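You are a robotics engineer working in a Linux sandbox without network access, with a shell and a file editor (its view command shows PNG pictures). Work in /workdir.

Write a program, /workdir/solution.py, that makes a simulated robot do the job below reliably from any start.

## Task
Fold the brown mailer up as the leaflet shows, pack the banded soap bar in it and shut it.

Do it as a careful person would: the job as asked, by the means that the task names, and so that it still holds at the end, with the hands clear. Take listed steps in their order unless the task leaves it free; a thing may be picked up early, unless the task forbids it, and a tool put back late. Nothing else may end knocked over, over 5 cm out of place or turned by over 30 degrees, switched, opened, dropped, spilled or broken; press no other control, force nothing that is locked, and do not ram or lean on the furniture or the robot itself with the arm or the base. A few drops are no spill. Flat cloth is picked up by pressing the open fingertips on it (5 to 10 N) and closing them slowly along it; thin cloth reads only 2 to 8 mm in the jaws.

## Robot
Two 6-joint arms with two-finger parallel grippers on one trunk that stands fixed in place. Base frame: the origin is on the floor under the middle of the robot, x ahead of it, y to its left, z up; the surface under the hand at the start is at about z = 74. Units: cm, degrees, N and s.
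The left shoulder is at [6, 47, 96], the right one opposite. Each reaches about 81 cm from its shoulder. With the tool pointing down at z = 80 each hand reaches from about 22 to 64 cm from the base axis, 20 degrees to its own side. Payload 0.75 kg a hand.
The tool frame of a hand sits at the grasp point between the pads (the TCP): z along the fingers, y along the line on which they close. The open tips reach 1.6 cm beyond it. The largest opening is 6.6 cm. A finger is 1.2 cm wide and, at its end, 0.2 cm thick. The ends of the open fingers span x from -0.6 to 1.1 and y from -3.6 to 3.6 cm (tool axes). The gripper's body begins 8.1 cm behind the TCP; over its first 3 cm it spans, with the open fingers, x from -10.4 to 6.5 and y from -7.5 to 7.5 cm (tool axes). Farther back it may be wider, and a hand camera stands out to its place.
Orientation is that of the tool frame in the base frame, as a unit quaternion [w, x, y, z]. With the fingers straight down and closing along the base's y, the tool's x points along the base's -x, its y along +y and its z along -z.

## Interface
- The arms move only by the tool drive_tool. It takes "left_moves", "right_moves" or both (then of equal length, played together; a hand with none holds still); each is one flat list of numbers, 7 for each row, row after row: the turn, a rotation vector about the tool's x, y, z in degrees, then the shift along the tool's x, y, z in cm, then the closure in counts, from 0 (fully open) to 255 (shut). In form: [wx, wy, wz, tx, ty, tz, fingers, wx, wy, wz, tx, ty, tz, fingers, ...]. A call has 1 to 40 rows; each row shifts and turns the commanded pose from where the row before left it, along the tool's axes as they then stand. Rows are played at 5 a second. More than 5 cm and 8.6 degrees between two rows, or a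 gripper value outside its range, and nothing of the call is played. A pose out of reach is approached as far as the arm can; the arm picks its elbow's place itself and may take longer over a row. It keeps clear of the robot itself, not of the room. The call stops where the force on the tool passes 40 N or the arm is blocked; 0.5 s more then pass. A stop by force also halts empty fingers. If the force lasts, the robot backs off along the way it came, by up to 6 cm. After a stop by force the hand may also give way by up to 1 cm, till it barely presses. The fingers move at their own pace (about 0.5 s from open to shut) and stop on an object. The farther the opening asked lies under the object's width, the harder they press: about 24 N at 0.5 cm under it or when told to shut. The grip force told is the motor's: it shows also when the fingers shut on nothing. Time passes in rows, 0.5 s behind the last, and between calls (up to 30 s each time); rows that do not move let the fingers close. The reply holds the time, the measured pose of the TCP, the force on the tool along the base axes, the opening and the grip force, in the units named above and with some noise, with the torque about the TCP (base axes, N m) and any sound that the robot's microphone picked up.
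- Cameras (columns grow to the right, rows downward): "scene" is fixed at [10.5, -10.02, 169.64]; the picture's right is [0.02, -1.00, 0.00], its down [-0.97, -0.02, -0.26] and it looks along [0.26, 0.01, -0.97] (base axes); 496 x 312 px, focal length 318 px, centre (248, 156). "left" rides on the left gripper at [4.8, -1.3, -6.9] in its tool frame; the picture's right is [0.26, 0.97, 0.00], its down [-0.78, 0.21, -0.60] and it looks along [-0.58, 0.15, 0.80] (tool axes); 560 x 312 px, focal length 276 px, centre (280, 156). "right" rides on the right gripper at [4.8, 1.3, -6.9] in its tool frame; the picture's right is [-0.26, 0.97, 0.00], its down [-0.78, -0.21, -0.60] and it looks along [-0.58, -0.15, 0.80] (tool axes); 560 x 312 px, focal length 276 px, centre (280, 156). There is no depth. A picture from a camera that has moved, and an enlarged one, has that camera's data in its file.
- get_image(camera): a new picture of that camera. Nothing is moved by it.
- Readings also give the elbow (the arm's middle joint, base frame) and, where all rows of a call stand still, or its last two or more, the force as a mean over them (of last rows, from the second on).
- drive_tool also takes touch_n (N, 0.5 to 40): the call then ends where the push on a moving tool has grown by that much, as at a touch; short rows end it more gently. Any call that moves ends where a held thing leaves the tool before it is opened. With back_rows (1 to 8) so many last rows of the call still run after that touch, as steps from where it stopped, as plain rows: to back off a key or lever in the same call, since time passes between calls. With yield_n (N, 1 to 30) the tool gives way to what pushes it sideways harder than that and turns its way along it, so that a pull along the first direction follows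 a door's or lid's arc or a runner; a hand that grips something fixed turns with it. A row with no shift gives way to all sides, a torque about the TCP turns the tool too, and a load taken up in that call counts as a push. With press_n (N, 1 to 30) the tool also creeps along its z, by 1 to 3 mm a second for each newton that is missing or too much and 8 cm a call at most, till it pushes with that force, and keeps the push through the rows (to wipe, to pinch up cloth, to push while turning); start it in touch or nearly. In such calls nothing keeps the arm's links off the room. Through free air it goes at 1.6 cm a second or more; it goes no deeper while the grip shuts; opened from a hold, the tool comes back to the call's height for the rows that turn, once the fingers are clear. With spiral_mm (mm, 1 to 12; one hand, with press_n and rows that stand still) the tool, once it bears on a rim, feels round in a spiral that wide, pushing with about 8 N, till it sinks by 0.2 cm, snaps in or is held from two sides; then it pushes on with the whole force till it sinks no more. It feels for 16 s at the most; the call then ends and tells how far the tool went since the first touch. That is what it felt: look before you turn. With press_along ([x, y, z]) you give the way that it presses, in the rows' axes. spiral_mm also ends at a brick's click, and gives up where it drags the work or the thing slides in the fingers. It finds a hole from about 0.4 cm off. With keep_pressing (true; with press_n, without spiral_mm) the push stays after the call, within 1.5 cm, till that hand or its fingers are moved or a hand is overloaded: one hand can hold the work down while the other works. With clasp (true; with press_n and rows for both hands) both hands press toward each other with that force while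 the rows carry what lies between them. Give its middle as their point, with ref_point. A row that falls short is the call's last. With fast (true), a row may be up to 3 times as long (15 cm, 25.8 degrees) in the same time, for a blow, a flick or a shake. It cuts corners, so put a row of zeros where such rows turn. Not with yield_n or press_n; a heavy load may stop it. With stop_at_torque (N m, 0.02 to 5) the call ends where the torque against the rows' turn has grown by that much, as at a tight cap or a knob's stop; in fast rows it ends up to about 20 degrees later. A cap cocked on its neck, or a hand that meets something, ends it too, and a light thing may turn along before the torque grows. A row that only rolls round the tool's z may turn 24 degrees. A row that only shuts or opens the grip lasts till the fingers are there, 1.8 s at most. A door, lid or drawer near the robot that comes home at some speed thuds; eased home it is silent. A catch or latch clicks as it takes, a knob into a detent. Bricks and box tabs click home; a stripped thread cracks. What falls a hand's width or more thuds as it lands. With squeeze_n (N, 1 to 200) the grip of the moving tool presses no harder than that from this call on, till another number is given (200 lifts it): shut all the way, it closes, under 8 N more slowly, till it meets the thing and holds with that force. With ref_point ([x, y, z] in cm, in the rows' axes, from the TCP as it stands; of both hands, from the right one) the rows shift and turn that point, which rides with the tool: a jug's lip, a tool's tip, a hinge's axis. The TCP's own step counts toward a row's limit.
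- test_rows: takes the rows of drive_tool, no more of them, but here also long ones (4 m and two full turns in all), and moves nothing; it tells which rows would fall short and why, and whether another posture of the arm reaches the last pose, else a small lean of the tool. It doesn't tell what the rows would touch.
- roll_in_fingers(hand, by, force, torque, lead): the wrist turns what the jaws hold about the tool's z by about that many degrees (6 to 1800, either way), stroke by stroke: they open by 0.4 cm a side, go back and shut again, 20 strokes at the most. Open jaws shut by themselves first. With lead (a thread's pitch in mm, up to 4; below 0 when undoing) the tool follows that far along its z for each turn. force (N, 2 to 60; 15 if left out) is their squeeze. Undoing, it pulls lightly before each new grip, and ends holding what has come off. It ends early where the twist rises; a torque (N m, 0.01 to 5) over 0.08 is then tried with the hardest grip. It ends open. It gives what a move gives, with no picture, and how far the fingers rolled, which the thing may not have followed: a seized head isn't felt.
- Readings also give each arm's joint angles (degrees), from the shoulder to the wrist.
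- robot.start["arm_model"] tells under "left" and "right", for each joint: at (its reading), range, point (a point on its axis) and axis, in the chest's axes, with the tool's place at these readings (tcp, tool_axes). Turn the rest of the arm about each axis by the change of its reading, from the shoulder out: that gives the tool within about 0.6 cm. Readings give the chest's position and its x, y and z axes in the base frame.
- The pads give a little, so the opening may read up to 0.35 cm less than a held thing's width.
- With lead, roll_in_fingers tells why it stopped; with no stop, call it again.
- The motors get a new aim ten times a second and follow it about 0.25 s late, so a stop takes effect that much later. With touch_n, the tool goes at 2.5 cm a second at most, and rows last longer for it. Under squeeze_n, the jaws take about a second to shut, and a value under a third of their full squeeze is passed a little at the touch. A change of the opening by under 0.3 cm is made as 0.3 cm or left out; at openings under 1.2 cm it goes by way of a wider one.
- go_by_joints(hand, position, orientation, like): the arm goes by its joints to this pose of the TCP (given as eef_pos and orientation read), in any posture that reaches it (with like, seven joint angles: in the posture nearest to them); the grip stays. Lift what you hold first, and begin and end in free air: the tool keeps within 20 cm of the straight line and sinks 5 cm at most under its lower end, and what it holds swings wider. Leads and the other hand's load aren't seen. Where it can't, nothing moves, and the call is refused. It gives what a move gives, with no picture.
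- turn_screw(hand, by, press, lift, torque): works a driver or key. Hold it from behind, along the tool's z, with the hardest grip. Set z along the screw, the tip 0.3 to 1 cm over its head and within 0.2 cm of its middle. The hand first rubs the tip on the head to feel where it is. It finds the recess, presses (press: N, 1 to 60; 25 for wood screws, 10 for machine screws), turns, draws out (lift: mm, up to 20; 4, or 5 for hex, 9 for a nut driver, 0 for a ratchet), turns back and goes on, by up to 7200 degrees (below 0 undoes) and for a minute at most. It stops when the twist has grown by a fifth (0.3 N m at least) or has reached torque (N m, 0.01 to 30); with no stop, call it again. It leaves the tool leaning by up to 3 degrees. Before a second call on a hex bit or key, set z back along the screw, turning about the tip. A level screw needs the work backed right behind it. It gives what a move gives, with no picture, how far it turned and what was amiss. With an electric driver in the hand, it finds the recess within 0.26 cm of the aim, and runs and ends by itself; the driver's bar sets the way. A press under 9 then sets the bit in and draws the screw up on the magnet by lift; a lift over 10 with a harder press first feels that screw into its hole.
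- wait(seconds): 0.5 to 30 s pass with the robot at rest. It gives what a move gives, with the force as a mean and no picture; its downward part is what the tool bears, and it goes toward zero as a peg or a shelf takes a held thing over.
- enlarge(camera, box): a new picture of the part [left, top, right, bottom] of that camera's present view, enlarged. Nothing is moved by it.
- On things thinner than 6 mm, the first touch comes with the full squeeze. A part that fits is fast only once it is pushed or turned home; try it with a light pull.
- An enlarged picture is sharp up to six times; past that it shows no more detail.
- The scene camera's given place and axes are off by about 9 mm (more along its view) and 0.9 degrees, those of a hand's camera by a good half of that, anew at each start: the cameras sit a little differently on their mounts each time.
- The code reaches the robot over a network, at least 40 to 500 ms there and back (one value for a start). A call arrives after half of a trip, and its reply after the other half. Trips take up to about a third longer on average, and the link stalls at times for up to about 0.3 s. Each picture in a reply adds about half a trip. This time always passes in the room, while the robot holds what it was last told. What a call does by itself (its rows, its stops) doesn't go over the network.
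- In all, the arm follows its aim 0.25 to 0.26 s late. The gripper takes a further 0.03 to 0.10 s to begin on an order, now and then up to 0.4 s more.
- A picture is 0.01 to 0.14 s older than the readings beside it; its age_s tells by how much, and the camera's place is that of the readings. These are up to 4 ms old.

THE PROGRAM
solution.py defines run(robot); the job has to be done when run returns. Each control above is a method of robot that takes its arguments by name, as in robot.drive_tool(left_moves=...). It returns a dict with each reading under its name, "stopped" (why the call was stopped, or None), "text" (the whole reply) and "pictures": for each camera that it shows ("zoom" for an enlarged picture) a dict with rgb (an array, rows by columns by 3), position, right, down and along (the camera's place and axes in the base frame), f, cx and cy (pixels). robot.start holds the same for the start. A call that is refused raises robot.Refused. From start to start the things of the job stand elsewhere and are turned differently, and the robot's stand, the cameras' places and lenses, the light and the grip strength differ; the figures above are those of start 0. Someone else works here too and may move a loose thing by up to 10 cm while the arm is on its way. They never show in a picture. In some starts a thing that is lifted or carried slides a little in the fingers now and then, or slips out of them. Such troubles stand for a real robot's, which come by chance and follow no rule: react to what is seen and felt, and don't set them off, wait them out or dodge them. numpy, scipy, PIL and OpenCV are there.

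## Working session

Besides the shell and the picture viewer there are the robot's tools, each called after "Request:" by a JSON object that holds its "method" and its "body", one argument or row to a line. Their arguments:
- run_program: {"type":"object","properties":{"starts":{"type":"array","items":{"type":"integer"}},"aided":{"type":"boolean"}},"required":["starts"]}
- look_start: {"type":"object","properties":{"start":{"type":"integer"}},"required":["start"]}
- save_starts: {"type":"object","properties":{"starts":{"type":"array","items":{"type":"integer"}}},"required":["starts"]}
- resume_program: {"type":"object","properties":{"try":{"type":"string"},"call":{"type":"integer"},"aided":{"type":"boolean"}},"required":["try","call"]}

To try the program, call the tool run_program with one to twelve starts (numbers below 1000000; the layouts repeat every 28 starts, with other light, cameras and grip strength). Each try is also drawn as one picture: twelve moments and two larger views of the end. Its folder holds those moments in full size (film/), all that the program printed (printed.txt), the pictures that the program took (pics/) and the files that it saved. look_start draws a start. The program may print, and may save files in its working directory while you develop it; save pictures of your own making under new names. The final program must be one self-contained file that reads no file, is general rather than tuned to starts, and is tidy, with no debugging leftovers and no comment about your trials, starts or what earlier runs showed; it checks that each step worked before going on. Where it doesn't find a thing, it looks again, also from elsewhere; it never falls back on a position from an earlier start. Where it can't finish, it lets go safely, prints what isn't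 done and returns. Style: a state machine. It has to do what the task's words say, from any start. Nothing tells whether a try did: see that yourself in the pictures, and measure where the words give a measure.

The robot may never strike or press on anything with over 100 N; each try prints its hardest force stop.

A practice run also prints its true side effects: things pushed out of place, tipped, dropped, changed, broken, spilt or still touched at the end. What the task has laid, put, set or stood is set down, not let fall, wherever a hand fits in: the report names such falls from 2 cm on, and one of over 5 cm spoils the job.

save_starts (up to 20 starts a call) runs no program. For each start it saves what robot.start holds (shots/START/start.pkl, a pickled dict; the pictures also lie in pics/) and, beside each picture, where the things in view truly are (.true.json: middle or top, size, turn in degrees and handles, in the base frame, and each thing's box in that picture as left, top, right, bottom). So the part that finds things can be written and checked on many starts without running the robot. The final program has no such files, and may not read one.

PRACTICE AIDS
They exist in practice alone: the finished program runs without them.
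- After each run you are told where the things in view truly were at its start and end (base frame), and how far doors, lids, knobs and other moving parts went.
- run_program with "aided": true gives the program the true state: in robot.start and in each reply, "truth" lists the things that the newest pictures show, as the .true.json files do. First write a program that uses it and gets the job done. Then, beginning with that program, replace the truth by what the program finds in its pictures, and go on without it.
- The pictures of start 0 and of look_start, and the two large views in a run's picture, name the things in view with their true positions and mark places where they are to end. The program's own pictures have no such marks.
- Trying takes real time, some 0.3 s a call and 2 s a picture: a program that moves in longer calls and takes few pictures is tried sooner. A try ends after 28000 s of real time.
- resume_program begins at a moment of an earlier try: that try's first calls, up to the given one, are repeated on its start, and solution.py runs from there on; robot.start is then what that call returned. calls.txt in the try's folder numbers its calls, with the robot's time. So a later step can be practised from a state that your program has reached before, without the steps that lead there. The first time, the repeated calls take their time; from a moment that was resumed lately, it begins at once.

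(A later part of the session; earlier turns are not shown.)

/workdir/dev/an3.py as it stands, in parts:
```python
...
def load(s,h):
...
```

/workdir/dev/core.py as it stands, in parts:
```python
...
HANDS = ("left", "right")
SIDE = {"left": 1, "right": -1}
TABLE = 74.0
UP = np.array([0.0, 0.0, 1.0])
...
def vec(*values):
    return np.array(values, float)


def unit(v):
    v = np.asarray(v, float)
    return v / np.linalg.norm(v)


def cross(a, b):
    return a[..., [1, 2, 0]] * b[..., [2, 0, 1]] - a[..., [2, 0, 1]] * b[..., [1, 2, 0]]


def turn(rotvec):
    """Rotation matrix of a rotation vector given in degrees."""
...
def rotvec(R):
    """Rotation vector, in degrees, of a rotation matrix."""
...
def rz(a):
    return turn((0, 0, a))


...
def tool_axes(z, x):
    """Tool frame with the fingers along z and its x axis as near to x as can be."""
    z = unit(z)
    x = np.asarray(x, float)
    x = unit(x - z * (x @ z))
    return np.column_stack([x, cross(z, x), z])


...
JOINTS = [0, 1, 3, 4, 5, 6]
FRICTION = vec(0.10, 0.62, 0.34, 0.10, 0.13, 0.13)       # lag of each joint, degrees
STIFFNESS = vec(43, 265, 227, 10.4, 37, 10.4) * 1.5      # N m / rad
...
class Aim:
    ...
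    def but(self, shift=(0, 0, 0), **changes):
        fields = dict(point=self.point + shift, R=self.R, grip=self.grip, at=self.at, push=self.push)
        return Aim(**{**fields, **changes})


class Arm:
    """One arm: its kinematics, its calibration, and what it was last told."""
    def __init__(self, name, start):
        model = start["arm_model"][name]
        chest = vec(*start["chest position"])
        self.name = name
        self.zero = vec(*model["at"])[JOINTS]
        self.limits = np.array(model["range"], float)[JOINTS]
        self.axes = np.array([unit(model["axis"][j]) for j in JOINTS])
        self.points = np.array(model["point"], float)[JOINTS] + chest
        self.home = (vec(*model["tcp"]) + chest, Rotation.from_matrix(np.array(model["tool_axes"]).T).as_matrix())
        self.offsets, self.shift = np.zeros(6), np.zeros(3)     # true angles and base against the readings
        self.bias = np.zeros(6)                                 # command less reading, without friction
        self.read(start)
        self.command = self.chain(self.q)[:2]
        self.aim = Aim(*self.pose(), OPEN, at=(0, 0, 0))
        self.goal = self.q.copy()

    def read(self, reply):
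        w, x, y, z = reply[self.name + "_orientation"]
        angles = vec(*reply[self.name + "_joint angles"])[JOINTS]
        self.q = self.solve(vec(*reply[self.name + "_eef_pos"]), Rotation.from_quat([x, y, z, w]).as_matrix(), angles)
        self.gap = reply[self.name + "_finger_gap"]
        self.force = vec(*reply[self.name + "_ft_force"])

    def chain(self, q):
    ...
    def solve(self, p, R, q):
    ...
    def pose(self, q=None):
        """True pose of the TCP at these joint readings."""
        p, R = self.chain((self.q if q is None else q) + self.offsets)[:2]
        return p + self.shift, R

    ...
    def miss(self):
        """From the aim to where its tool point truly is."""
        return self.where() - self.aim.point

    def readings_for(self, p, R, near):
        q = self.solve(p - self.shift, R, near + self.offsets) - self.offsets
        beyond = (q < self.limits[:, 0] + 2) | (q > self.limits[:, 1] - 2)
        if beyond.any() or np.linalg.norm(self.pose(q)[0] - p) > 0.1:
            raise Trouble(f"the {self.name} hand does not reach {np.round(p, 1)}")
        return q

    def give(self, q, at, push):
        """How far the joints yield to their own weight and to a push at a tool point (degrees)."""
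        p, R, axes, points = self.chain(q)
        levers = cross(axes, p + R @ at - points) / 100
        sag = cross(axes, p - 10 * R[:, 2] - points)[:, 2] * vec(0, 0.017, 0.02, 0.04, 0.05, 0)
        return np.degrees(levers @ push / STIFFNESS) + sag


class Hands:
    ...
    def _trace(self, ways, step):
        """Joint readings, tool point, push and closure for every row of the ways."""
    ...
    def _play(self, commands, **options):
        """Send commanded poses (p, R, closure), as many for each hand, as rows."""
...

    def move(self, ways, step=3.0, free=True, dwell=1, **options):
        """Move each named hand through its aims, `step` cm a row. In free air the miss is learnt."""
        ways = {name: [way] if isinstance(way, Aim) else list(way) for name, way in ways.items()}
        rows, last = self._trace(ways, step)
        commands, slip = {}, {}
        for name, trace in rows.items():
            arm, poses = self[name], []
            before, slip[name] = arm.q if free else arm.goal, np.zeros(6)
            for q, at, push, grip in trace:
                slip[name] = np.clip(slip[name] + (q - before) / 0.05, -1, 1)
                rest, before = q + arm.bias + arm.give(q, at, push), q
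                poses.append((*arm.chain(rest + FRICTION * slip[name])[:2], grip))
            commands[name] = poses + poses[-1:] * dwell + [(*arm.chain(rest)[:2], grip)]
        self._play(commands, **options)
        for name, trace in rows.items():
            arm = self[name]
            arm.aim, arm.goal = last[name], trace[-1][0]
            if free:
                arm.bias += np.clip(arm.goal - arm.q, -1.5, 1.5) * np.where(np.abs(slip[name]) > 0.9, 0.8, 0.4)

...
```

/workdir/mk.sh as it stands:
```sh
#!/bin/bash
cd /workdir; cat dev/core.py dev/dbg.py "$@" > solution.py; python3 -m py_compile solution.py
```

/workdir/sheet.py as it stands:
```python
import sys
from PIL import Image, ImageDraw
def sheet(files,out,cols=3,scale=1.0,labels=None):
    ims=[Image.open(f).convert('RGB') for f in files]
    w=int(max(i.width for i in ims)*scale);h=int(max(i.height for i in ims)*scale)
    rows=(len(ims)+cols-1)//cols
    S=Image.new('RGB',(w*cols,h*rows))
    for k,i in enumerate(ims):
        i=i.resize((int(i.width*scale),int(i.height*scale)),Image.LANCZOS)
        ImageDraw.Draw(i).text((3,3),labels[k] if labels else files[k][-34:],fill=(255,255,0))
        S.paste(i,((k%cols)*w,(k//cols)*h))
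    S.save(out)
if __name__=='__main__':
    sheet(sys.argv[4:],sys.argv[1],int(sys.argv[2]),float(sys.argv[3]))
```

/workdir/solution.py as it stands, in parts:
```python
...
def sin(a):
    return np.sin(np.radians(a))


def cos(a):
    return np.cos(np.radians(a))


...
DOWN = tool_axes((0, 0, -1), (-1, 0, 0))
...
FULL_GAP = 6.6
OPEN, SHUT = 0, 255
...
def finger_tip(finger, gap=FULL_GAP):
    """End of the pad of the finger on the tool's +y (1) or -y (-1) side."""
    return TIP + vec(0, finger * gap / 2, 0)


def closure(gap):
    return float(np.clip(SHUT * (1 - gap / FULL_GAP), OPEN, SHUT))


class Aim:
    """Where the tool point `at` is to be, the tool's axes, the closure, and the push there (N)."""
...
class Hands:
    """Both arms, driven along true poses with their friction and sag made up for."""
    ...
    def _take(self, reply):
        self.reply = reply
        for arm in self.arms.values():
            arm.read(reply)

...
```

```bash
cd /workdir; cat runs/018_start5/out.txt
```

```text
rep 1 [ 0.21  1.47  0.03  0.28  0.15  0.06 -0.49  0.2  -1.24]
rep 1 [ 0.15  1.4   0.21  0.39  0.27 -0.06 -0.56  0.32 -1.25]
rep 1 [ 0.19  1.12  0.16  0.47  0.36  0.05 -0.56  0.22 -1.  ]
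rep 1 [ 0.04  0.52  1.07  0.25 -0.11 -0.09 -0.56  0.53 -0.9 ]
rep -1 [ 0.24 -0.78 -0.11 -0.41 -0.24  0.49  0.16 -0.32  0.71]
rep -1 [ 0.13 -1.07  0.46 -0.06 -0.56  0.11  0.04 -0.2   0.69]
rep -1 [ 0.05 -0.74  0.26  0.06 -0.46  0.2   0.07 -0.18  0.5 ]
rep -1 [-0.19 -0.83  0.18 -0.06 -0.55 -0.32  0.31 -0.11  0.61]
still [-0.19 -0.75  0.08 -0.05 -0.37 -0.35  0.3  -0.09  0.59]
still [-0.18 -0.76  0.15 -0.05 -0.42 -0.33  0.28 -0.08  0.57]
still [-0.21 -0.73  0.14  0.05 -0.37 -0.41  0.26 -0.07  0.55]
still [-0.18 -0.69  0.1  -0.03 -0.28 -0.33  0.25 -0.06  0.53]
still [-0.17 -0.69  0.15 -0.03 -0.33 -0.33  0.24 -0.05  0.51]
slow [ 0.24  1.35  0.25  0.38  0.13 -0.07 -0.59  0.24 -1.23]
slow [ 0.5   1.11  0.39  0.08 -0.14  0.34 -0.64  0.1  -1.09]
slow [ 0.1   1.26  0.36  0.28  0.04  0.3  -0.49  0.34 -1.2 ]
slow [ 0.26  1.4   0.22  0.01  0.14  0.12 -0.51  0.3  -1.25]
joint 0 [-0.15 -0.18 -0.31 -0.38 -0.13 -0.2  -0.04 -0.11 -0.26 -0.31 -0.11  0.09  0.27  0.34  0.25  0.23  0.07  0.14  0.27  0.29  0.1 ] others sd [0.22 0.11 0.11 0.1  0.19 0.16]
joint 1 [ 0.12 -0.01 -0.29 -0.5  -0.75 -0.58 -0.43 -0.4  -0.49 -0.51 -0.69 -0.43 -0.23 -0.06  0.17  0.36  0.53  0.71  0.91  1.12  1.24] others sd [0.03 0.59 0.13 0.11 0.15 0.12]
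joint 2 [-0.16 -0.12  0.25 -0.01 -0.02 -0.02  0.22  0.01 -0.08 -0.25 -0.2   0.02  0.2   0.37  0.32  0.37  0.68  0.43  0.29  0.28  0.42] others sd [0.03 0.04 0.24 0.09 0.14 0.1 ]
joint 4 [-0.19 -0.41 -0.48 -0.73 -0.71 -0.39 -0.6  -0.47 -0.48 -0.4  -0.62 -0.43 -0.16  0.09  0.17 -0.1   0.09 -0.13  0.08  0.18  0.22] others sd [0.01 0.03 0.08 0.07 0.3  0.06]
```

```bash
cd /workdir; python3 sheet.py /tmp/s.png 4 0.8 runs/005_start0/a[0-3].png runs/005_start0/b[0-3].png runs/005_start0/c[0-3].png; tail -22 runs/005_start0/solution.py | cut -c1-200; python3 - <<'EOF'
import json
for i in range(14):
    t={}
    for cam in ('scene','left','right'):
        for x in json.load(open(f'/workdir/shots/{i}/pics/000_{cam}.true.json'))['things']: t.setdefault(x['name'],x)
    m=t.get('brown mailer'); s=t.get('banded soap bar')
    print(i,m and (m['centre'][:2],round((m['yaw']+90+90)%180-90)),s and (s['centre'][:2],s['yaw']),t.get('guest soap',{}).get('centre'))
EOF
```

```text
    q=np.asarray(P,float)-c['position']; z=q@c['along']
    return np.stack([c['cx']+c['f']*(q@c['right'])/z,c['cy']+c['f']*(q@c['down'])/z],-1)
def zoom_at(rig,P,half,name=None):
    c=rig.robot.start['pictures']['scene'] if 'scene' in rig.robot.start.get('pictures',{}) else None
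    if c is None:
        if not hasattr(rig,'sc'): rig.sc=rig.pic('scene')
        c=rig.sc
    u,v=proj(c,P); d=(np.array(P)-c['position'])@c['along']; h=half*c['f']/d
    box=[max(0,u-h*1.59),max(0,v-h),min(496,u+h*1.59),min(312,v+h)]
    r=rig.robot.enlarge(camera='scene',box=[int(round(b)) for b in box]); p=r['pictures']['zoom']; rig.lastpic=r
    if name: Image.fromarray(p['rgb']).save(name+'.png')
    return p
def run(robot):
    g=Rig(robot)
    # show the left gripper to the scene camera from several sides
    g.go(right=[([35,-45,101],DOWN,0)],left=[([35,5,110],DOWN,0)])
    for i,(R,gr) in enumerate([(frame([0,-1,0],[-1,0,0]),0),(frame([0,-1,0],[-1,0,0]),255),(frame([0,-1,0],[0,0,1]),255),(frame([0,-1,0],[0,0,1]),0),(frame([0,-1,0],[0,0,1]),128)]):
        g.go(left=[([28,-12,110],R,gr)],hold=4); g.show(i,['left'])
        zoom_at(g,[28,-4,110],13,f'a{i}'); zoom_at(g,[28,-9,110],5,f'b{i}'); g.pic('left',f'c{i}')
    g.go(left=[([40,5,100],frame([-1,-1,-1.2],[0,0,1]),0)],hold=4); g.show('x'); g.pic('left','d0')
    g.go(left=[([35,5,88],frame([-0.8,-1,-0.8],[0,0,1]),0)],hold=4); g.show('x'); g.pic('left','d1')
    g.go(left=[([30,10,84],frame([0,-1,-0.6],[0,0,1]),0)],hold=4); g.show('x'); g.pic('left','d2')
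0 ([27.5, -4.1], 2) ([35.3, -28.0], 21.0) [32.8, -37.0, 76.7]
1 ([34.5, -7.9], -24) ([37.9, -27.6], -24.0) [38.8, -37.0, 76.7]
2 ([31.6, -8.0], 23) ([47.4, -29.0], 5.0) [32.8, -37.0, 76.7]
3 ([32.3, 0.9], -32) ([32.6, -26.7], -7.0) None
4 ([33.5, -5.4], 15) ([48.6, -24.6], 178.0) [44.8, -37.0, 76.7]
5 ([32.4, -4.2], 5) ([46.8, -27.5], 14.0) [44.8, -37.0, 76.7]
6 ([36.9, -3.6], -11) ([39.4, -32.4], 11.0) [38.8, -42.0, 76.7]
7 ([26.8, -5.1], -2) ([35.8, -32.7], 170.0) [44.8, -42.0, 76.7]
8 ([34.1, -1.8], -16) ([29.1, -28.4], 2.0) [38.8, -37.0, 76.7]
9 ([33.7, 0.8], 35) ([41.2, -26.3], -168.0) [44.8, -37.0, 76.7]
10 ([32.0, 3.1], 19) ([34.0, -23.9], 14.0) None
11 ([35.5, -3.7], -30) ([39.2, -31.0], 34.0) None
12 ([32.5, 1.7], -20) ([37.0, -28.6], 2.0) [44.8, -37.0, 76.7]
13 ([38.1, 3.2], 16) ([32.0, -28.3], -173.0) [44.8, -37.0, 76.7]
```

View /tmp/s.png

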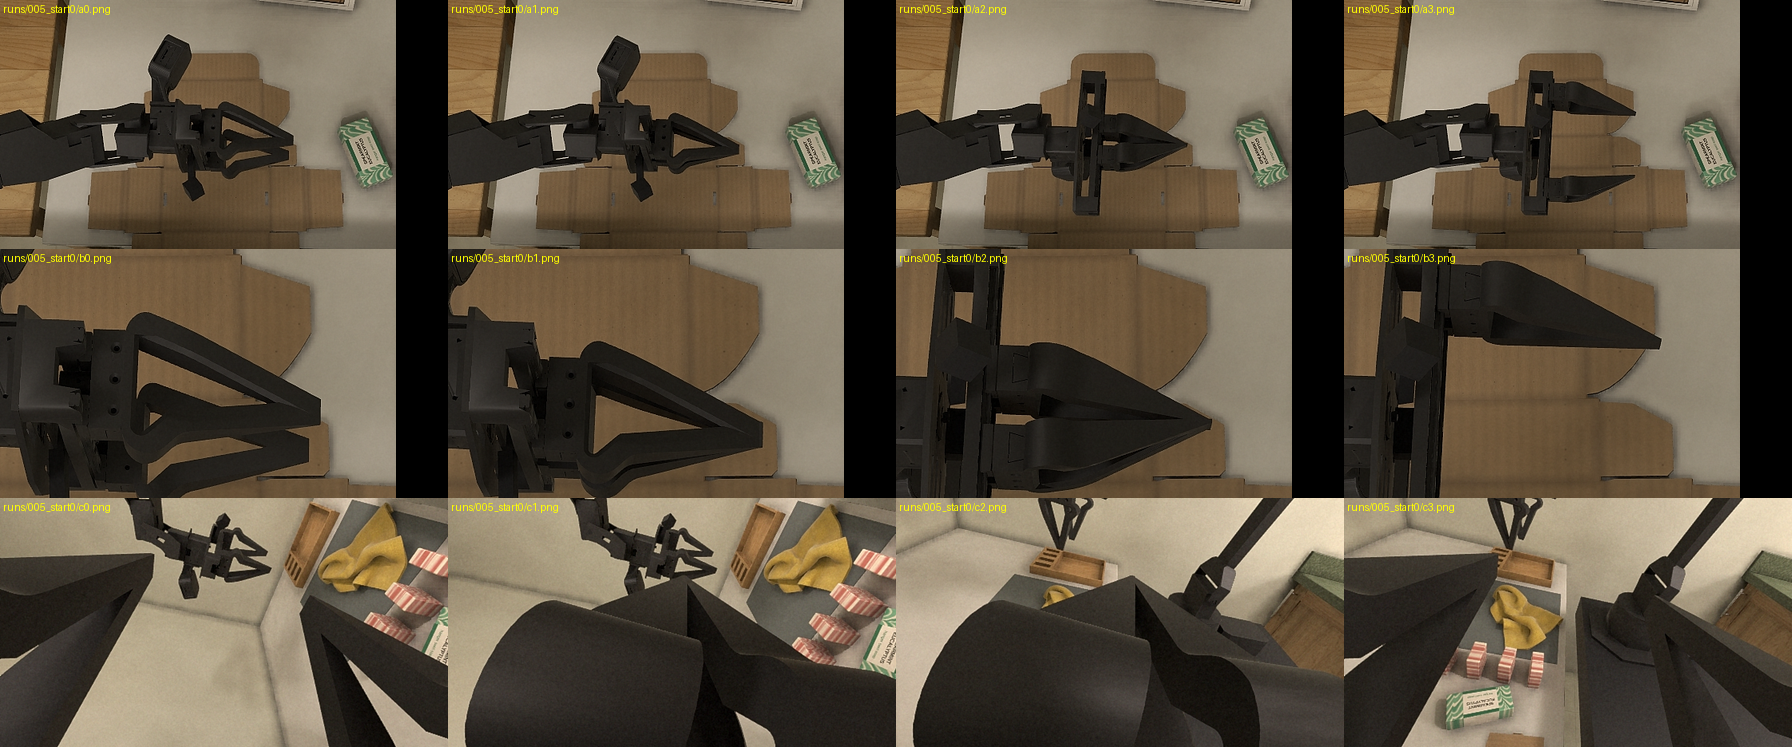

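```bash
cd /workdir; python3 - <<'EOF'
import re
s=open('dev/core.py').read()
s=s.replace('''FRICTION = vec(0.10, 0.62, 0.34, 0.10, 0.13, 0.13)       # lag of each joint, degrees''','''FRICTION = vec(0.15, 0.75, 0.25, 0.15, 0.25, 0.15)       # lag of each joint, degrees''')
s=s.replace('''        self.bias = np.zeros(6)                                 # command less reading, without friction
''','''        self.bias, self.friction = np.zeros(6), FRICTION.copy()  # what a command has to lead by
''')
s=s.replace('''    def readings_for(self, p, R, near):
        q = self.solve(p - self.shift, R, near + self.offsets) - self.offsets
''','''    def posture(self, p, R):
        """Rough joint angles for a pose: elbow up, wrist bent downward."""
        wrist = p - 20 * R[:, 2] - self.points[1]
        reach = np.linalg.norm(wrist)
        half = np.degrees(np.arccos(min(reach / 60.6, 1.0)))
        rise = np.degrees(np.arcsin(wrist[2] / reach))
        q = vec(-np.degrees(np.arctan2(wrist[1], wrist[0])), 78.7 - rise - half, 2 * half - 11.3, 0, 0, 0)
        _, straight, axes, _ = self.chain(q)
        x, y, z = (R[:, 2] @ v for v in (axes[3], axes[4], cross(axes[4], straight[:, 2])))
        q[3] = np.degrees(np.arctan2(y * np.sign(cross(axes[3], cross(axes[4], straight[:, 2])) @ axes[4]), z))
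        q[4] = np.degrees(np.arccos(np.clip(R[:, 2] @ straight[:, 2], -1, 1)))
        _, bent, axes, _ = self.chain(q)
        q[5] = rotvec(R @ bent.T) @ axes[5]
        return q

    def readings_for(self, p, R, near=None):
        seed = self.posture(p - self.shift, R) if near is None else near + self.offsets
        q = self.solve(p - self.shift, R, seed) - self.offsets
''')
a=s.index('    def move(self, ways'); 
s=s[:a]+'''    def _follow(self, rows, last, free, dwell, **options):
        commands, slip = {}, {}
        for name, trace in rows.items():
            arm, poses = self[name], []
            before, slip[name] = arm.q if free else arm.goal, np.zeros(6)
            for q, at, push, grip in trace:
                slip[name] = np.clip(slip[name] + (q - before) / 0.05, -1, 1)
                rest, before = q + arm.bias + arm.give(q, at, push), q
                poses.append((*arm.chain(rest + arm.friction * slip[name])[:2], grip))
            commands[name] = poses + poses[-1:] * dwell + [(*arm.chain(rest)[:2], grip)]
        self._play(commands, **options)
        for name, trace in rows.items():
            arm = self[name]
            arm.aim, arm.goal = last[name], trace[-1][0]
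            if free:
                short = np.clip(arm.goal - arm.q, -1.0, 1.0)
                arm.bias += 0.35 * short
                arm.friction = np.clip(arm.friction + 0.15 * short * slip[name], 0.3 * FRICTION, 2.5 * FRICTION)

    def move(self, ways, step=2.5, free=True, dwell=1, **options):
        """Move each named hand straight through its aims, `step` cm a row. In free air the miss is learnt."""
        ways = {name: [way] if isinstance(way, Aim) else list(way) for name, way in ways.items()}
        self._follow(*self._trace(ways, step), free, dwell, **options)

    def travel(self, ways):
        """Swing each named hand through its aims by the joints."""
        ways = {name: [way] if isinstance(way, Aim) else list(way) for name, way in ways.items()}
        rows, last = {name: [] for name in ways}, {name: self[name].aim for name in ways}
        q = {name: self[name].goal for name in ways}
        for i in range(max(len(way) for way in ways.values())):
            legs, count = {}, 1
            for name, way in ways.items():
                arm, a, b = self[name], last[name], way[min(i, len(way) - 1)]
                last[name] = b = b.but(grip=a.grip) if b.grip is None else b
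                legs[name] = (q[name], arm.readings_for(b.tcp, b.R), a.grip, b)
                q[name] = legs[name][1]
                poses = [arm.chain(v)[:2] for v in np.linspace(*legs[name][:2], 9)]
                for (p0, R0), (p1, R1) in zip(poses, poses[1:]):
                    count = max(count, 8 * np.linalg.norm(p1 - p0) / 3.0, 8 * np.linalg.norm(rotvec(R0.T @ R1)) / 6.5)
            count = int(np.ceil(count))
            for name, (begin, end, grip, b) in legs.items():
                rows[name] += [(begin + (end - begin) * f, b.at, np.zeros(3), grip + (b.grip - grip) * f)
                               for f in np.arange(1, count + 1) / count]
        self._follow(rows, last, True, 1)

    def settle(self, *names, within=0.12):
        """Bring hands that stand in free air onto their aims."""
        for _ in range(6):
            off = [name for name in names if np.linalg.norm(self[name].miss()) > within]
            if not off:
                return
            self.move({name: self[name].aim for name in off})
'''
open('dev/core.py','w').write(s)
EOF
cat > dev/box.py <<'EOF'


# ---------------------------------------------------------------- the mailer

CARD = 0.3


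def _panels():
    """name: (parent, a point on its crease, the way out across the crease, outline) on the flat blank."""
    def across(*half):
        return [*half, *[(x, -y) for x, y in half[::-1]]]

    def along(*half):
        return [*half, *[(-x, y) for x, y in half[::-1]]]

    panels = {
        "base": (None, None, None, across((-5.15, 8.82), (5.14, 8.82))),
        "front": ("base", (-5.15, 0), (-1, 0), across((-10.6, 8.55), (-5.15, 8.55))),
        "back": ("base", (5.14, 0), (1, 0), across((5.14, 8.55), (10.65, 8.55))),
        "lid": ("back", (10.65, 0), (1, 0), across((10.65, 7.8), (20.61, 7.8))),
        "tuck": ("lid", (20.61, 0), (1, 0), across((20.61, 7.3), (23.6, 7.3), (24.5, 7.05), (25.2, 6.4), (25.45, 5.5))),
    }
    ear = [(5.5, 8.5), (5.5, 12.95), (5.85, 13.3), (8.85, 13.3), (10.3, 10.7), (10.45, 8.5)]
    wing = [(10.8, 7.72), (10.9, 8.2), (11.4, 9.3), (12.3, 10.35), (13.6, 11.4), (15.25, 12.38), (18.35, 12.38), (20.0, 7.72)]
    for side, s in SIDE.items():
        for name, parent, crease, outline in (
                ("front ear", "front", 8.5, [(-x, y) for x, y in ear]),
                ("back ear", "back", 8.5, ear),
                ("wing", "lid", 7.72, wing),
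                ("outer", "base", 8.82, along((-5.25, 8.82), (-5.25, 14.34))),
                ("top", f"{side} outer", 14.34, along((-4.92, 14.34), (-4.92, 15.01))),
                ("inner", f"{side} top", 15.01, along((-4.92, 15.01), (-4.6, 20.38)))):
            panels[f"{side} {name}"] = (parent, (0, s * crease), (0, s), [(x, s * y) for x, y in outline])
    return panels


PANELS = _panels()


class Mailer:
    """Where the mailer's base lies, and how far each crease is folded."""

    def __init__(self, x, y, yaw):
        self.centre, self.yaw = vec(x, y, TABLE), yaw
        self.folds = dict.fromkeys(PANELS, 0.0)

    def frame(self, panel="base", folds=None):
        """Rotation and shift that take points of the flat blank to where that panel has them."""
        parent, crease, out, _ = PANELS[panel]
        if parent is None:
            return rz(self.yaw), self.centre
        R, t = self.frame(parent, folds)
        fold = turn(cross(vec(*out, 0), UP) * (folds or {}).get(panel, self.folds[panel]))
        pivot = vec(*crease, CARD / 2)
        return R @ fold, t + R @ (pivot - fold @ pivot)

    def point(self, x, y, z, panel="base", folds=None):
        R, t = self.frame(panel, folds)
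        return t + R @ vec(x, y, z)

    def way(self, x, y, z):
        return rz(self.yaw) @ vec(x, y, z)

    def axes(self, z, x):
        return tool_axes(self.way(*z), self.way(*x))
EOF
cat > dev/coll.py <<'EOF'

# ---- clearance checks (development)
from scipy.spatial import ConvexHull
import itertools
def _box(x,y,z): return np.array(list(itertools.product(x,y,z)),float)
def hand_parts(name,gap):
    g=gap/2; P={}
    for s in (1,-1):
        P[f'finger{s:+d}']=np.vstack([_box((-.15,1.05),(s*g,s*(g+.2)),(1.6,)),_box((-3.7,2.5),(s*(g+.4),s*(g+2.9)),(-5.3,)),_box((-3,1.5),(s*(g+.4),s*(g+2.6)),(-7.8,))])
    P['rail']=_box((-3,2.5),(-7.5,7.5),(-7.8,-10.6)); P['motor']=_box((-4.4,3.2),(-3.5,3.5),(-9,-21))
    P['dummy']=_box((-11,-4),(-2.4,2.4),(-8.3,-13.3)); c=-1.3*SIDE[name]; P['cam']=_box((2.5,6.5),(c-1.4,c+1.4),(-6.5,-9.7))
    return P
def hull_dist(A,B):
    """lower bound of the distance between two convex point sets (negative: depth), by support iteration"""
    d=A.mean(0)-B.mean(0); v=d
    for k in range(60):
        w=A[(A@v).argmin()]-B[(B@v).argmax()]; e=v-w; ee=e@e
        if v@e<1e-3*max(np.linalg.norm(v),1e-3) or ee<1e-12: break
        v=v-e*min(1,(v@e)/ee)
        if v@v<1e-3: return 0.0
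    return float(np.linalg.norm(v))
def arm_world(arm,q,gap):
    p,R=arm.pose(q); W={k:v@R.T+p for k,v in hand_parts(arm.name,gap).items()}
    _,_,ax,pt=arm.chain(q+arm.offsets); wr=p-20*R[:,2]; el=pt[2]+arm.shift
    u=unit(wr-el); a=ax[2]; b=cross(u,a); W['forearm']=np.array([c+i*2.8*a+j*2.8*b for c in (el,wr+2*u) for i in(1,-1) for j in (1,-1)])
    return W
ROOM={'beam':_box((-10,17),(-70,70),(76,83.3)),'table':_box((19,80),(-80,23),(70,74)),'leaflet':np.array([(x,y,z) for y in(-20,18) for x,z in((62,74),(72,99),(82,74))],float),
      'guests':_box((25.5,46),(-40,-34.3),(74,79.4))}
def box_world(m):
    return {k:np.array([m.point(x,y,z,k) for x,y in PANELS[k][3] for z in (0,CARD)]) for k in PANELS}
def clearances(H,m,qs,gaps,moving,extra={}):
    W={h:arm_world(H[h],qs[h],gaps[h]) for h in HANDS}; B=box_world(m) if m else {}; out={}
    def test(key,A,C):
        if (A.min(0)-C.max(0)).max()>2.5 or (C.min(0)-A.max(0)).max()>2.5: return
        out[key]=min(out.get(key,9),hull_dist(A,C))
    for h in moving:
        for k,A in W[h].items():
            for n,C in {**ROOM,**extra}.items():
                if n=='table':
                    if not k.startswith('finger'): out[f'{h[0]}.{k}/table']=A[:,2].min()-TABLE
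                else: test(f'{h[0]}.{k}/{n}',A,C)
            for n,C in B.items():
                if C[:,2].max()>TABLE+0.5: test(f'{h[0]}.{k}/{n}',A,C)
    for k,A in W['left'].items():
        for n,C in W['right'].items(): test(f'l.{k}/r.{n}',A,C)
    return out
def draw_state(H,m,qs,gaps,extra={},size=420):
    objs=[(v,(150,150,150)) for k,v in ROOM.items() if k!='table']+[(v,(60,200,60)) for v in extra.values()]+[(v,(60,120,190)) for v in box_world(m).values()]
    for h,c in (('left',(200,60,40)),('right',(40,40,200))): objs+=[(v,c) for v in arm_world(H[h],qs[h],gaps[h]).values()]
    ims=[]; c0=m.centre+[3,0,10]; sc=size/64
    for u,v in (((0,-1,0),(-1,0,0)),((0,-1,0),(0,0,-1)),((1,0,0),(0,0,-1))):
        im=np.full((size,size,3),255,np.uint8); Mx=np.array([u,v],float).T
        if v[2]: cv2.line(im,(0,int(size/2+10*sc)),(size,int(size/2+10*sc)),(0,0,0),1)
        for A,c in objs: cv2.polylines(im,[cv2.convexHull(((A-c0)@Mx*sc+size/2).astype(np.int32))],True,c,1,cv2.LINE_AA)
        ims.append(im if not v[2] else im[int(size*.2):int(size*.7)])
    return np.hstack([ims[0],np.vstack(ims[1:])[:size]])
EOF
cat > /tmp/t1.py <<'EOF'
import pickle
exec(open('/workdir/dev/core.py').read()+open('/workdir/dev/box.py').read()+open('/workdir/dev/coll.py').read())
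np.set_printoptions(precision=1,suppress=True)
st=pickle.load(open('/workdir/shots/5/start.pkl','rb'))
rng=np.random.default_rng(0)
for h in HANDS:
    a=Arm(h,st); w=0
    for k in range(300):
        q=vec(rng.uniform(-70,70),rng.uniform(-30,60),rng.uniform(30,130),rng.uniform(-150,150),rng.uniform(15,120),rng.uniform(-160,160))
        p,R=a.pose(q); s=a.posture(p,R)
        if k<3: print(q,s)
        try: w=max(w,np.abs(a.readings_for(p,R)-q).max())
        except Trouble: print('fail',q,s)
    print(w)
EOF
python3 /tmp/t1.py | tail -20
```

```text
fail [-63.2  36.9  65.7 100.   58.3  58.1] [  63.2   36.5   43.3  -87.9   69.5 -116.2]
fail [-49.   34.4  85.6 141.3  16.2  69.2] [ 49.   33.9  63.1 -73.4  85.6 -49.3]
fail [-62.3   8.4  87.7 112.4 104.   95.1] [  62.3    7.9   65.2 -110.3   21.6  -71.4]
fail [  59.1    7.6   74.9 -147.2   63.     2.9] [-59.1   7.1  52.5 136.1  51.1 157. ]
fail [ -58.6  -15.   100.5 -142.8   76.8  -48.2] [  58.5  -15.7   78.1  173.    99.5 -158.3]
fail [-65.8  -6.  116.3  61.8  43.   16. ] [  65.8   -6.9   93.8  -56.1   88.  -175.1]
fail [ -52.    -4.6  120.5  131.5  114.9 -156.2] [  52.    -5.4   98.  -176.1   49.1  120.2]
fail [ 57.3 -18.3  35.   63.5  33.5 -64.7] [-57.1 -18.7  12.8 158.   37.7 -39.5]
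fail [  69.9   49.5   45.5  -38.5   57.8 -141.1] [-69.9  49.2  23.1  46.7 103.6  79.4]
fail [  51.5   42.1   49.9 -146.9  118.8  157.1] [ -51.5   41.9   27.4 -146.2   37.1 -130.6]
fail [-35.8  -7.5 107.1  91.3  61.1  74.6] [  35.8   -8.3   84.6  -31.7   20.1 -155.6]
fail [-56.6 -18.9  33.1  31.7  96.1  -3.3] [ 56.9 -19.3  10.9 -83.1 109.3  -4.2]
fail [-12.7  50.1  32.9 140.3  82.4 104.2] [ 12.7  49.8  10.7 133.1  49.6 101.7]
fail [  63.2   45.9  104.9   81.1   96.7 -130.8] [-63.2  45.2  82.4 -62.  123.6 155.9]
fail [  4.7 -20.3  73.4 138.6  19.9 148.6] [  -4.6  -20.8   51.    73.8   19.4 -136.2]
fail [-24.  -24.4  52.4  31.1  20.1 150.8] [ 24.1 -24.8  30.  -37.   42.1 174.8]
fail [-55.6  13.9 117.7 145.8  50.6 -33. ] [  55.6   13.    95.2  -94.5   86.7 -129.4]
fail [ 51.5  53.4  83.7 -88.2  70.2 159.7] [-51.5  52.9  61.2 104.9  25.4 -89.1]
fail [  63.5   20.7  118.5   55.2   85.1 -116.7] [-63.4  19.9  96.  -53.8 101.4 152.9]
278.2773106426135
```

```bash
cd /workdir; python3 - <<'EOF'
s=open('dev/core.py').read()
a=s.index('        q = vec(-np.degrees(np.arctan2(wrist[1]'); b=s.index('        _, bent, axes, _ = self.chain(q)')
s=s[:a]+'''        q = vec(np.degrees(np.arctan2(wrist[1], wrist[0])) * self.axes[0, 2], 78.7 - rise - half, 2 * half + 11.3, 0, 0, 0)
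        axes = self.chain(q)[2]
        forearm = unit(axes[3] * np.sign(axes[3] @ wrist))
        under = cross(axes[4], forearm)
        q[3] = np.degrees(np.arctan2(R[:, 2] @ cross(axes[3], under), R[:, 2] @ under))
        q[4] = np.degrees(np.arccos(np.clip(R[:, 2] @ forearm, -1, 1)))
'''+s[b:]
open('dev/core.py','w').write(s)
EOF
python3 /tmp/t1.py | tail -12
```

```text
[  19.2   -5.7   34.1 -145.   100.4  132.1] [  19.2   -5.9   34.3 -145.1  100.4  132. ]
[  14.9   35.7   84.4  130.5  100.7 -159.1] [  14.9   35.2   84.5  130.6  100.5 -158.8]
[ 50.  -27.  103.  -97.3 105.6  13.3] [ 50.1 -27.6 103.1 -97.5 105.6  12.7]
205.32306692550137
[ -61.3   20.3   31.8  -21.5   58.6 -132.7] [ -61.3   20.    32.1  -21.4   58.7 -132.7]
[-58.5  22.8  30.4  69.5  53.7 -75.9] [-58.5  22.5  30.9  69.7  53.7 -76.1]
[  63.1  -28.    92.7 -144.6   55.1  -60. ] [  63.2  -28.6   92.8 -144.4   54.8  -60.4]
180.25519466262108
```

```bash
cd /workdir; cat > dev/task.py <<'EOF'


# ---------------------------------------------------------------- the job

OTHER = {"left": "right", "right": "left"}
PLACE = vec(34.0, 2.0)
SPRING = 18.0


def lean(forward, sideways):
    """Direction of fingers that point down, tipped this far ahead and to the left (degrees)."""
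    size = np.hypot(forward, sideways)
    return vec(forward * sin(size) / max(size, 1e-9), sideways * sin(size) / max(size, 1e-9), -cos(size))


class Job:
    def __init__(self, robot):
        self.robot, self.hands = robot, Hands(robot)
        self.box = None

    def on(self, panel, folds, spot, R, grip=None, **more):
        return Aim(self.box.point(*spot, panel, folds), R, grip, **more)

    def park(self, *names):
        self.hands.travel({name: Aim((32, 2 + 28 * SIDE[name], 92), DOWN, OPEN) for name in names})

    def approach(self, aims, back=6.0, near=1.0):
        """Bring hands from afar to just short of their aims, along the fingers."""
        self.hands.travel({name: aim.but(-back * aim.R[:, 2] + 2 * UP) for name, aim in aims.items()})
        self.hands.move({name: aim.but(-near * aim.R[:, 2]) for name, aim in aims.items()}, step=1.5)
        self.hands.settle(*aims)

    def withdraw(self, *names, back=6.0, up=2.0):
        ways = {}
        for name in names:
            aim = self.hands[name].aim.but(push=(0, 0, 0))
            ways[name] = [aim.but(-0.6 * aim.R[:, 2]), aim.but(-back * aim.R[:, 2] + up * UP)]
        self.hands.move(ways, step=1.5)

    def hold(self, name, aim, force=16.0):
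        self.approach({name: aim})
        self.hands.move({name: [aim, aim.but(push=(0, 0, -force))]}, step=0.5, free=False)

    def drag(self):
        def aims(box, push=(0, 0, 0)):
            return {name: Aim(box.point(7.5, 10.5 * s, CARD), box.axes(lean(0, -12 * s), (-1, 0, 0)), SHUT, push=push)
                    for name, s in SIDE.items()}
        begin = vec(*self.box.centre[:2], self.box.yaw)
        self.approach(aims(self.box))
        self.hands.move(aims(self.box), step=0.5, free=False)
        way = [aims(Mailer(*pose), (0, 0, -9)) for pose in np.linspace(begin, vec(*PLACE, 0), 6)]
        self.hands.move({name: [both[name] for both in way] for name in HANDS}, step=0.6, free=False, dwell=2)
        self.box = Mailer(*PLACE, 0)
        self.withdraw(*HANDS)

    def pinch_up(self, name, panel, spot, length, camera, angle, press=13.0, squeeze=6.0):
        """Anchor one fingertip behind a crease, set the other against the flap's edge, and tip the hand over."""
        box, hands = self.box, self.hands
        out = box.way(*PANELS[panel][2], 0)
        upright, axis = box.axes((0, 0, -1), camera), cross(out, UP)
        anchor = -np.sign(upright[:, 1] @ out)
        heel = box.point(*spot, CARD) - 0.45 * out

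        def aim(tip, gap, grip, force):
            result = Aim(heel, turn(axis * (tip - 3)) @ upright, grip, finger_tip(anchor, gap + 0.2), (0, 0, -force))
            result.folds = {panel: tip}
            return result
        wide, tight = length + 0.6, closure(length - 0.7)
        self.approach({name: aim(0, wide, closure(wide), 0)})
        hands.move({name: [aim(0, wide, None, 0), aim(0, wide, None, 8)]}, step=0.5, free=False)
        hands.move({name: aim(0, length + 0.1, tight, 8)}, free=False, dwell=5, squeeze_n=squeeze)
        self.note("pinched", name)
        hands.move({name: [aim(tip, length, None, press) for tip in (5, angle / 2, angle)]}, step=0.5, free=False)
        self.note("tipped", name)
        hands.move({name: aim(angle, length, None, 0)}, free=False, dwell=0)
        hands.move({name: aim(angle, length, closure(wide), 0).but(0.5 * UP)}, dwell=2, squeeze_n=200)
        box.folds[panel] = angle - SPRING
        self.withdraw(name, back=4.0, up=4.0)

    def s_drag(self):
        self.drag()
        self.park(*HANDS)
        self.look()

    def s_inner(self):
        for side, s in SIDE.items():
            self.pinch_up(OTHER[side], f"{side} inner", (-2.6, 15.01 * s), 5.37, (-1, 0, 0), 50)
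            self.park(OTHER[side])
            self.look()

    def s_backup(self):
        self.pinch_up("left", "back", (5.14, 10.0), 5.25, (0, 1, 0), 50)
        self.park("left")
        self.look()

    def s_frontup(self):
        self.pinch_up("left", "front", (-5.15, 4.0), 5.45, (0, 1, 0), 50)
        self.park("left")
        self.look()
EOF
cat > dev/dbg.py <<'EOF'

# ---------------------------------------------------------------- development aids
import pickle, time, base64, zlib
from PIL import Image
np.set_printoptions(precision=2,suppress=True,linewidth=200)
NAMES={'front wall':'front','back wall':'back','lid':'lid','tuck flap':'tuck'}
for _s in HANDS: NAMES.update({f'{_s} outer wall':f'{_s} outer',f'{_s} wall top':f'{_s} top',f'{_s} inner wall':f'{_s} inner',f'{_s} lid wing':f'{_s} wing',f'{_s} front ear':f'{_s} front ear',f'{_s} back ear':f'{_s} back ear'})
def short(k): return k if ' ' not in k else k[0].upper()+''.join(w[0] for w in k.split()[1:])
CAL5={'left':([-1.32,-0.05,-0.6,3.87,-1.38,1.66],[-0.96,0.24,-0.08]),'right':([-0.21,-0.04,-0.06,0.91,-3.68,0.61],[-1.23,-0.22,0.02])}
class Dev(Job):
    """the job run on the truth"""
    def __init__(s,robot,state=None):
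        s.n=0; s.sc=None; s.things={}; s.out=open('out.txt','w')
        if state:
            s.robot=robot; d=pickle.loads(zlib.decompress(base64.b64decode(state)))
            s.hands=Hands.__new__(Hands); s.hands.robot=robot; s.hands.arms={}
            for h,v in d['arms'].items():
                a=Arm.__new__(Arm); a.__dict__.update(v); a.aim=Aim(**v['aim']); s.hands.arms[h]=a
            s.box=Mailer(0,0,0); s.box.__dict__.update(d['box']); s.__dict__.update(d['job'])
            return
        Job.__init__(s,robot); s.box=Mailer(0,0,0); s.take(robot.start)
        for h,(o,sh) in CAL5.items():
            a=s.hands[h]; a.offsets=np.array(o); a.shift=np.array(sh); a.aim=Aim(*a.pose(),OPEN,at=(0,0,0))
    def say(s,*a): print(*a,file=s.out,flush=True)
    def save(s,tag):
        arms={h:{**a.__dict__,'aim':{k:getattr(a.aim,k) for k in('point','R','grip','at','push')}} for h,a in s.hands.arms.items()}
        job={k:v for k,v in s.__dict__.items() if k not in('robot','hands','box','out')}
        s.hands._take(s.robot.wait(seconds=0.5))
        open(f'state_{tag}.txt','w').write(f"{s.hands.reply['clock']} "+base64.b64encode(zlib.compress(pickle.dumps(dict(arms=arms,box=s.box.__dict__,job=job)))).decode())
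    def take(s,r):
        fresh={}; names=[]
        for t in r.get('truth',[]):
            s.things[t['name']]=t; k=NAMES.get(t['name'][13:]); names.append(k or t['name'])
            if k: fresh[k]=t['now']
        s.box.folds.update(fresh); s.tilt=-1
        if 'brown mailer' in names:
            t=s.things['brown mailer']; s.box.centre=vec(*t['centre'][:2],TABLE); s.box.yaw=s.box.yaw+(t['yaw']+90-s.box.yaw+90)%180-90; s.tilt=(t['tilt'],t['centre'][2])
        return fresh
    def snap(s,tag='',P=(3,0,4),half=15,cam=None,take=True):
        s.n+=1
        if cam: r=s.robot.get_image(camera=cam); p=r['pictures'][cam]
        else:
            if s.sc is None: s.sc={k:v for k,v in s.robot.get_image(camera='scene')['pictures']['scene'].items() if k!='rgb'}
            c=s.sc; q=s.box.point(*P)-c['position']; d=q@c['along']; u=c['cx']+c['f']*(q@c['right'])/d; v=c['cy']+c['f']*(q@c['down'])/d; h=half*c['f']/d
            r=s.robot.enlarge(camera='scene',box=[int(round(b)) for b in(max(0,u-h*1.59),max(0,v-h),min(496,u+h*1.59),min(312,v+h))]); p=r['pictures']['zoom']
        Image.fromarray(p['rgb']).save(f'v_{s.n:03d}_{tag}.png')
        keep=(s.box.centre.copy(),s.box.yaw,dict(s.box.folds)); fresh=s.take(r)
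        s.say(f'[{s.n}]',tag,'M',s.box.centre[:2],round(s.box.yaw,1),s.tilt,' '.join(f'{short(k)}={v:.0f}' for k,v in sorted(fresh.items()) if abs(v)>1.5))
        if not take: s.box.centre,s.box.yaw=keep[:2]; s.box.folds.update(keep[2])
    def look(s,*a,**k): s.snap('look',half=20)
    def note(s,tag,*names,cam=True):
        for n in names:
            a=s.hands[n]; s.say('  ',tag,n[0],'miss',a.miss(),'F',np.round(a.force),'gap',a.gap)
        s.snap(tag,cam=names[0] if cam is True and names else cam or None,take=False)
def run(robot):
    job=Dev(robot,STATE)
    if not STATE: job.park(*HANDS); job.look()
    for name in STAGES:
        getattr(job,'s_'+name)(); job.save(name)
EOF
cat > mk.py <<'EOF'
#!/usr/bin/env python3
"""mk.py stage,stage [run:after_stage]  -> solution.py"""
import sys,os,glob,py_compile
os.chdir('/workdir'); state=None
if len(sys.argv)>2:
    r,st=sys.argv[2].split(':'); d=glob.glob(f'runs/{r}*')[0]; clock,state=open(f'{d}/state_{st}.txt').read().split()
    c=min((abs(float(l.split()[1])-float(clock)),int(l.split()[0])) for l in open(f'{d}/calls.txt') if l.split()[3]=='wait')
    print('resume',d,'call',c)
src=''.join(open(f'dev/{f}.py').read() for f in('core','box','task','dbg'))
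open('solution.py','w').write(src+f'STAGES={sys.argv[1].split(",")!r}\nSTATE={state!r}\n'); py_compile.compile('solution.py')
EOF
cat > mock.py <<'EOF'
#!/usr/bin/env python3
"""mock.py stages [first stage to report] [dx dy dyaw]: reach and clearances without the simulator"""
import sys,pickle,inspect
exec(''.join(open(f'/workdir/dev/{f}.py').read() for f in('core','box','task','coll')))
np.set_printoptions(precision=0,suppress=True,linewidth=200)
stages=sys.argv[1].split(','); first=sys.argv[2] if len(sys.argv)>2 else stages[0]; off=[float(v) for v in sys.argv[3:6]] or [0,0,0]
class Rob: start=pickle.load(open('/workdir/shots/5/start.pkl','rb'))
frames=[]; loud=[False]
class Mock(Job):
    def look(s,*a,**k): pass
    def note(s,tag,*a,**k):
        if loud[0]:
            im=draw_state(s.hands,s.box,{h:s.hands[h].q for h in HANDS},{h:s.hands[h].gap for h in HANDS}); cv2.putText(im,tag,(5,15),0,.5,(0,0,0)); frames.append(im)
    def on(s,panel,folds,*a,**k):
        r=Job.on(s,panel,folds,*a,**k); r.folds=folds; return r
job=Mock(Rob()); H=job.hands; job.box=Mailer(32.4,-4.2,5)
move0=Hands.move
def follow(rows,last,free,dwell,**o):
    worst={}; q5=[]; n=len(next(iter(rows.values())))
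    for i in range(n):
        for h,tr in rows.items(): a=H[h]; a.q=a.goal=tr[i][0]; a.gap=FULL_GAP*(1-tr[i][3]/255); q5.append(a.q)
        if loud[0] and (i%2==0 or i==n-1) and (not tagged[0] or i==n-1):
            for k,v in clearances(H,job.box,{h:H[h].q for h in HANDS},{h:H[h].gap for h in HANDS},list(rows),getattr(job,'extra',{})).items(): worst[k]=min(worst.get(k,9),v)
    for h in rows: H[h].aim=last[h]
    acc[0]+=n; acc[1]+=q5
    for k,v in worst.items(): acc[2][k]=min(acc[2].get(k,9),v)
H._follow=follow; tagged=[False]; acc=[0,[],{}]
def report(names):
    q=np.array(acc[1]); bad={k:v for k,v in acc[2].items() if v<(0.25 if 'finger' in k and '/r.' not in k else 1.2)}
    warn=' '.join(f'q{j+1}={q[:,j].min():.0f}..{q[:,j].max():.0f}' for j,(lo,hi) in {1:(-50,64),2:(28,160),3:(-160,160),4:(14,120),5:(-165,165)}.items() if q[:,j].min()<lo or q[:,j].max()>hi)
    if loud[0] and (bad or warn):
        st=[f for f in inspect.stack()[2:] if f.function not in('<module>',)]
        print(' ','<'.join(f'{f.function}:{f.lineno-L0}' for f in st[:2]),''.join(n[0] for n in names),warn,' '.join(f'{k}={v:.1f}' for k,v in sorted(bad.items(),key=lambda t:t[1])[:7]))
    acc[1]=[]; acc[2]={}
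L0=sum(open(f'/workdir/dev/{f}.py').read().count('\n') for f in('core','box'))
def move(ways,**o):
    ways={h:[w] if isinstance(w,Aim) else list(w) for h,w in ways.items()}; keep=dict(job.box.folds)
    for i in range(max(map(len,ways.values()))):
        leg={h:w[min(i,len(w)-1)] for h,w in ways.items()}; tagged[0]=False
        for a in leg.values():
            if getattr(a,'folds',None): job.box.folds.update(a.folds); tagged[0]=True
        move0(H,leg,**o)
    tagged[0]=False; report(ways)
def travel(ways): Hands.travel(H,ways); report(ways)
H.move=move; H.travel=travel
job.park(*HANDS)
for name in stages:
    loud[0]|=name==first
    if loud[0]: print(name)
    n=acc[0]
    try: getattr(job,'s_'+name)()
    except Trouble as e:
        import traceback; print('TROUBLE',e,[f'{f.name}:{f.lineno-L0}' for f in traceback.extract_tb(e.__traceback__) if f.lineno>L0]); break
    if name=='drag': job.box.centre+=[off[0],off[1],0]; job.box.yaw+=off[2]
print('rows',acc[0])
if frames:
    frames=frames[:8]; frames+=[frames[0]*0+255]*(len(frames)%2); cv2.imwrite('/tmp/m.png',np.vstack([np.hstack(frames[i:i+2]) for i in range(0,len(frames),2)]))
EOF
chmod +x mk.py mock.py; time ./mock.py drag,inner,backup,frontup
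```

```text
drag
inner
TROUBLE the right hand does not reach [32. 20. 84.] ['s_inner:87', 'pinch_up:69', 'approach:29']
rows 55
real	0m0.946s
user	0m0.945s
sys	0m0.076s
```

```bash
cd /workdir; python3 - <<'EOF'
s=open('dev/task.py').read()
s=s.replace('''self.pinch_up(OTHER[side], f"{side} inner", (-2.6, 15.01 * s), 5.37, (-1, 0, 0), 50)
            self.park(OTHER[side])''','''self.pinch_up(side, f"{side} inner", (-2.6, 15.01 * s), 5.37, (-1, 0, 0), 48)
            self.park(side)''').replace("PLACE = vec(34.0, 2.0)","PLACE = vec(34.0, 1.0)")
open('dev/task.py','w').write(s)
EOF
./mock.py drag,inner,backup,frontup
```

```text
drag
inner
  pinch_up:73<s_inner:87 l  l.finger+1/left inner=0.1
  pinch_up:73<s_inner:87 r  r.finger-1/right inner=0.1
backup
  pinch_up:73<s_backup:92 l  l.finger+1/left back ear=0.1
  pinch_up:75<s_backup:92 l  l.finger+1/left back ear=0.2
frontup
rows 278
```

```bash
cd /workdir; ./mk.py drag,inner,backup,frontup
```

```text
(no output)
```

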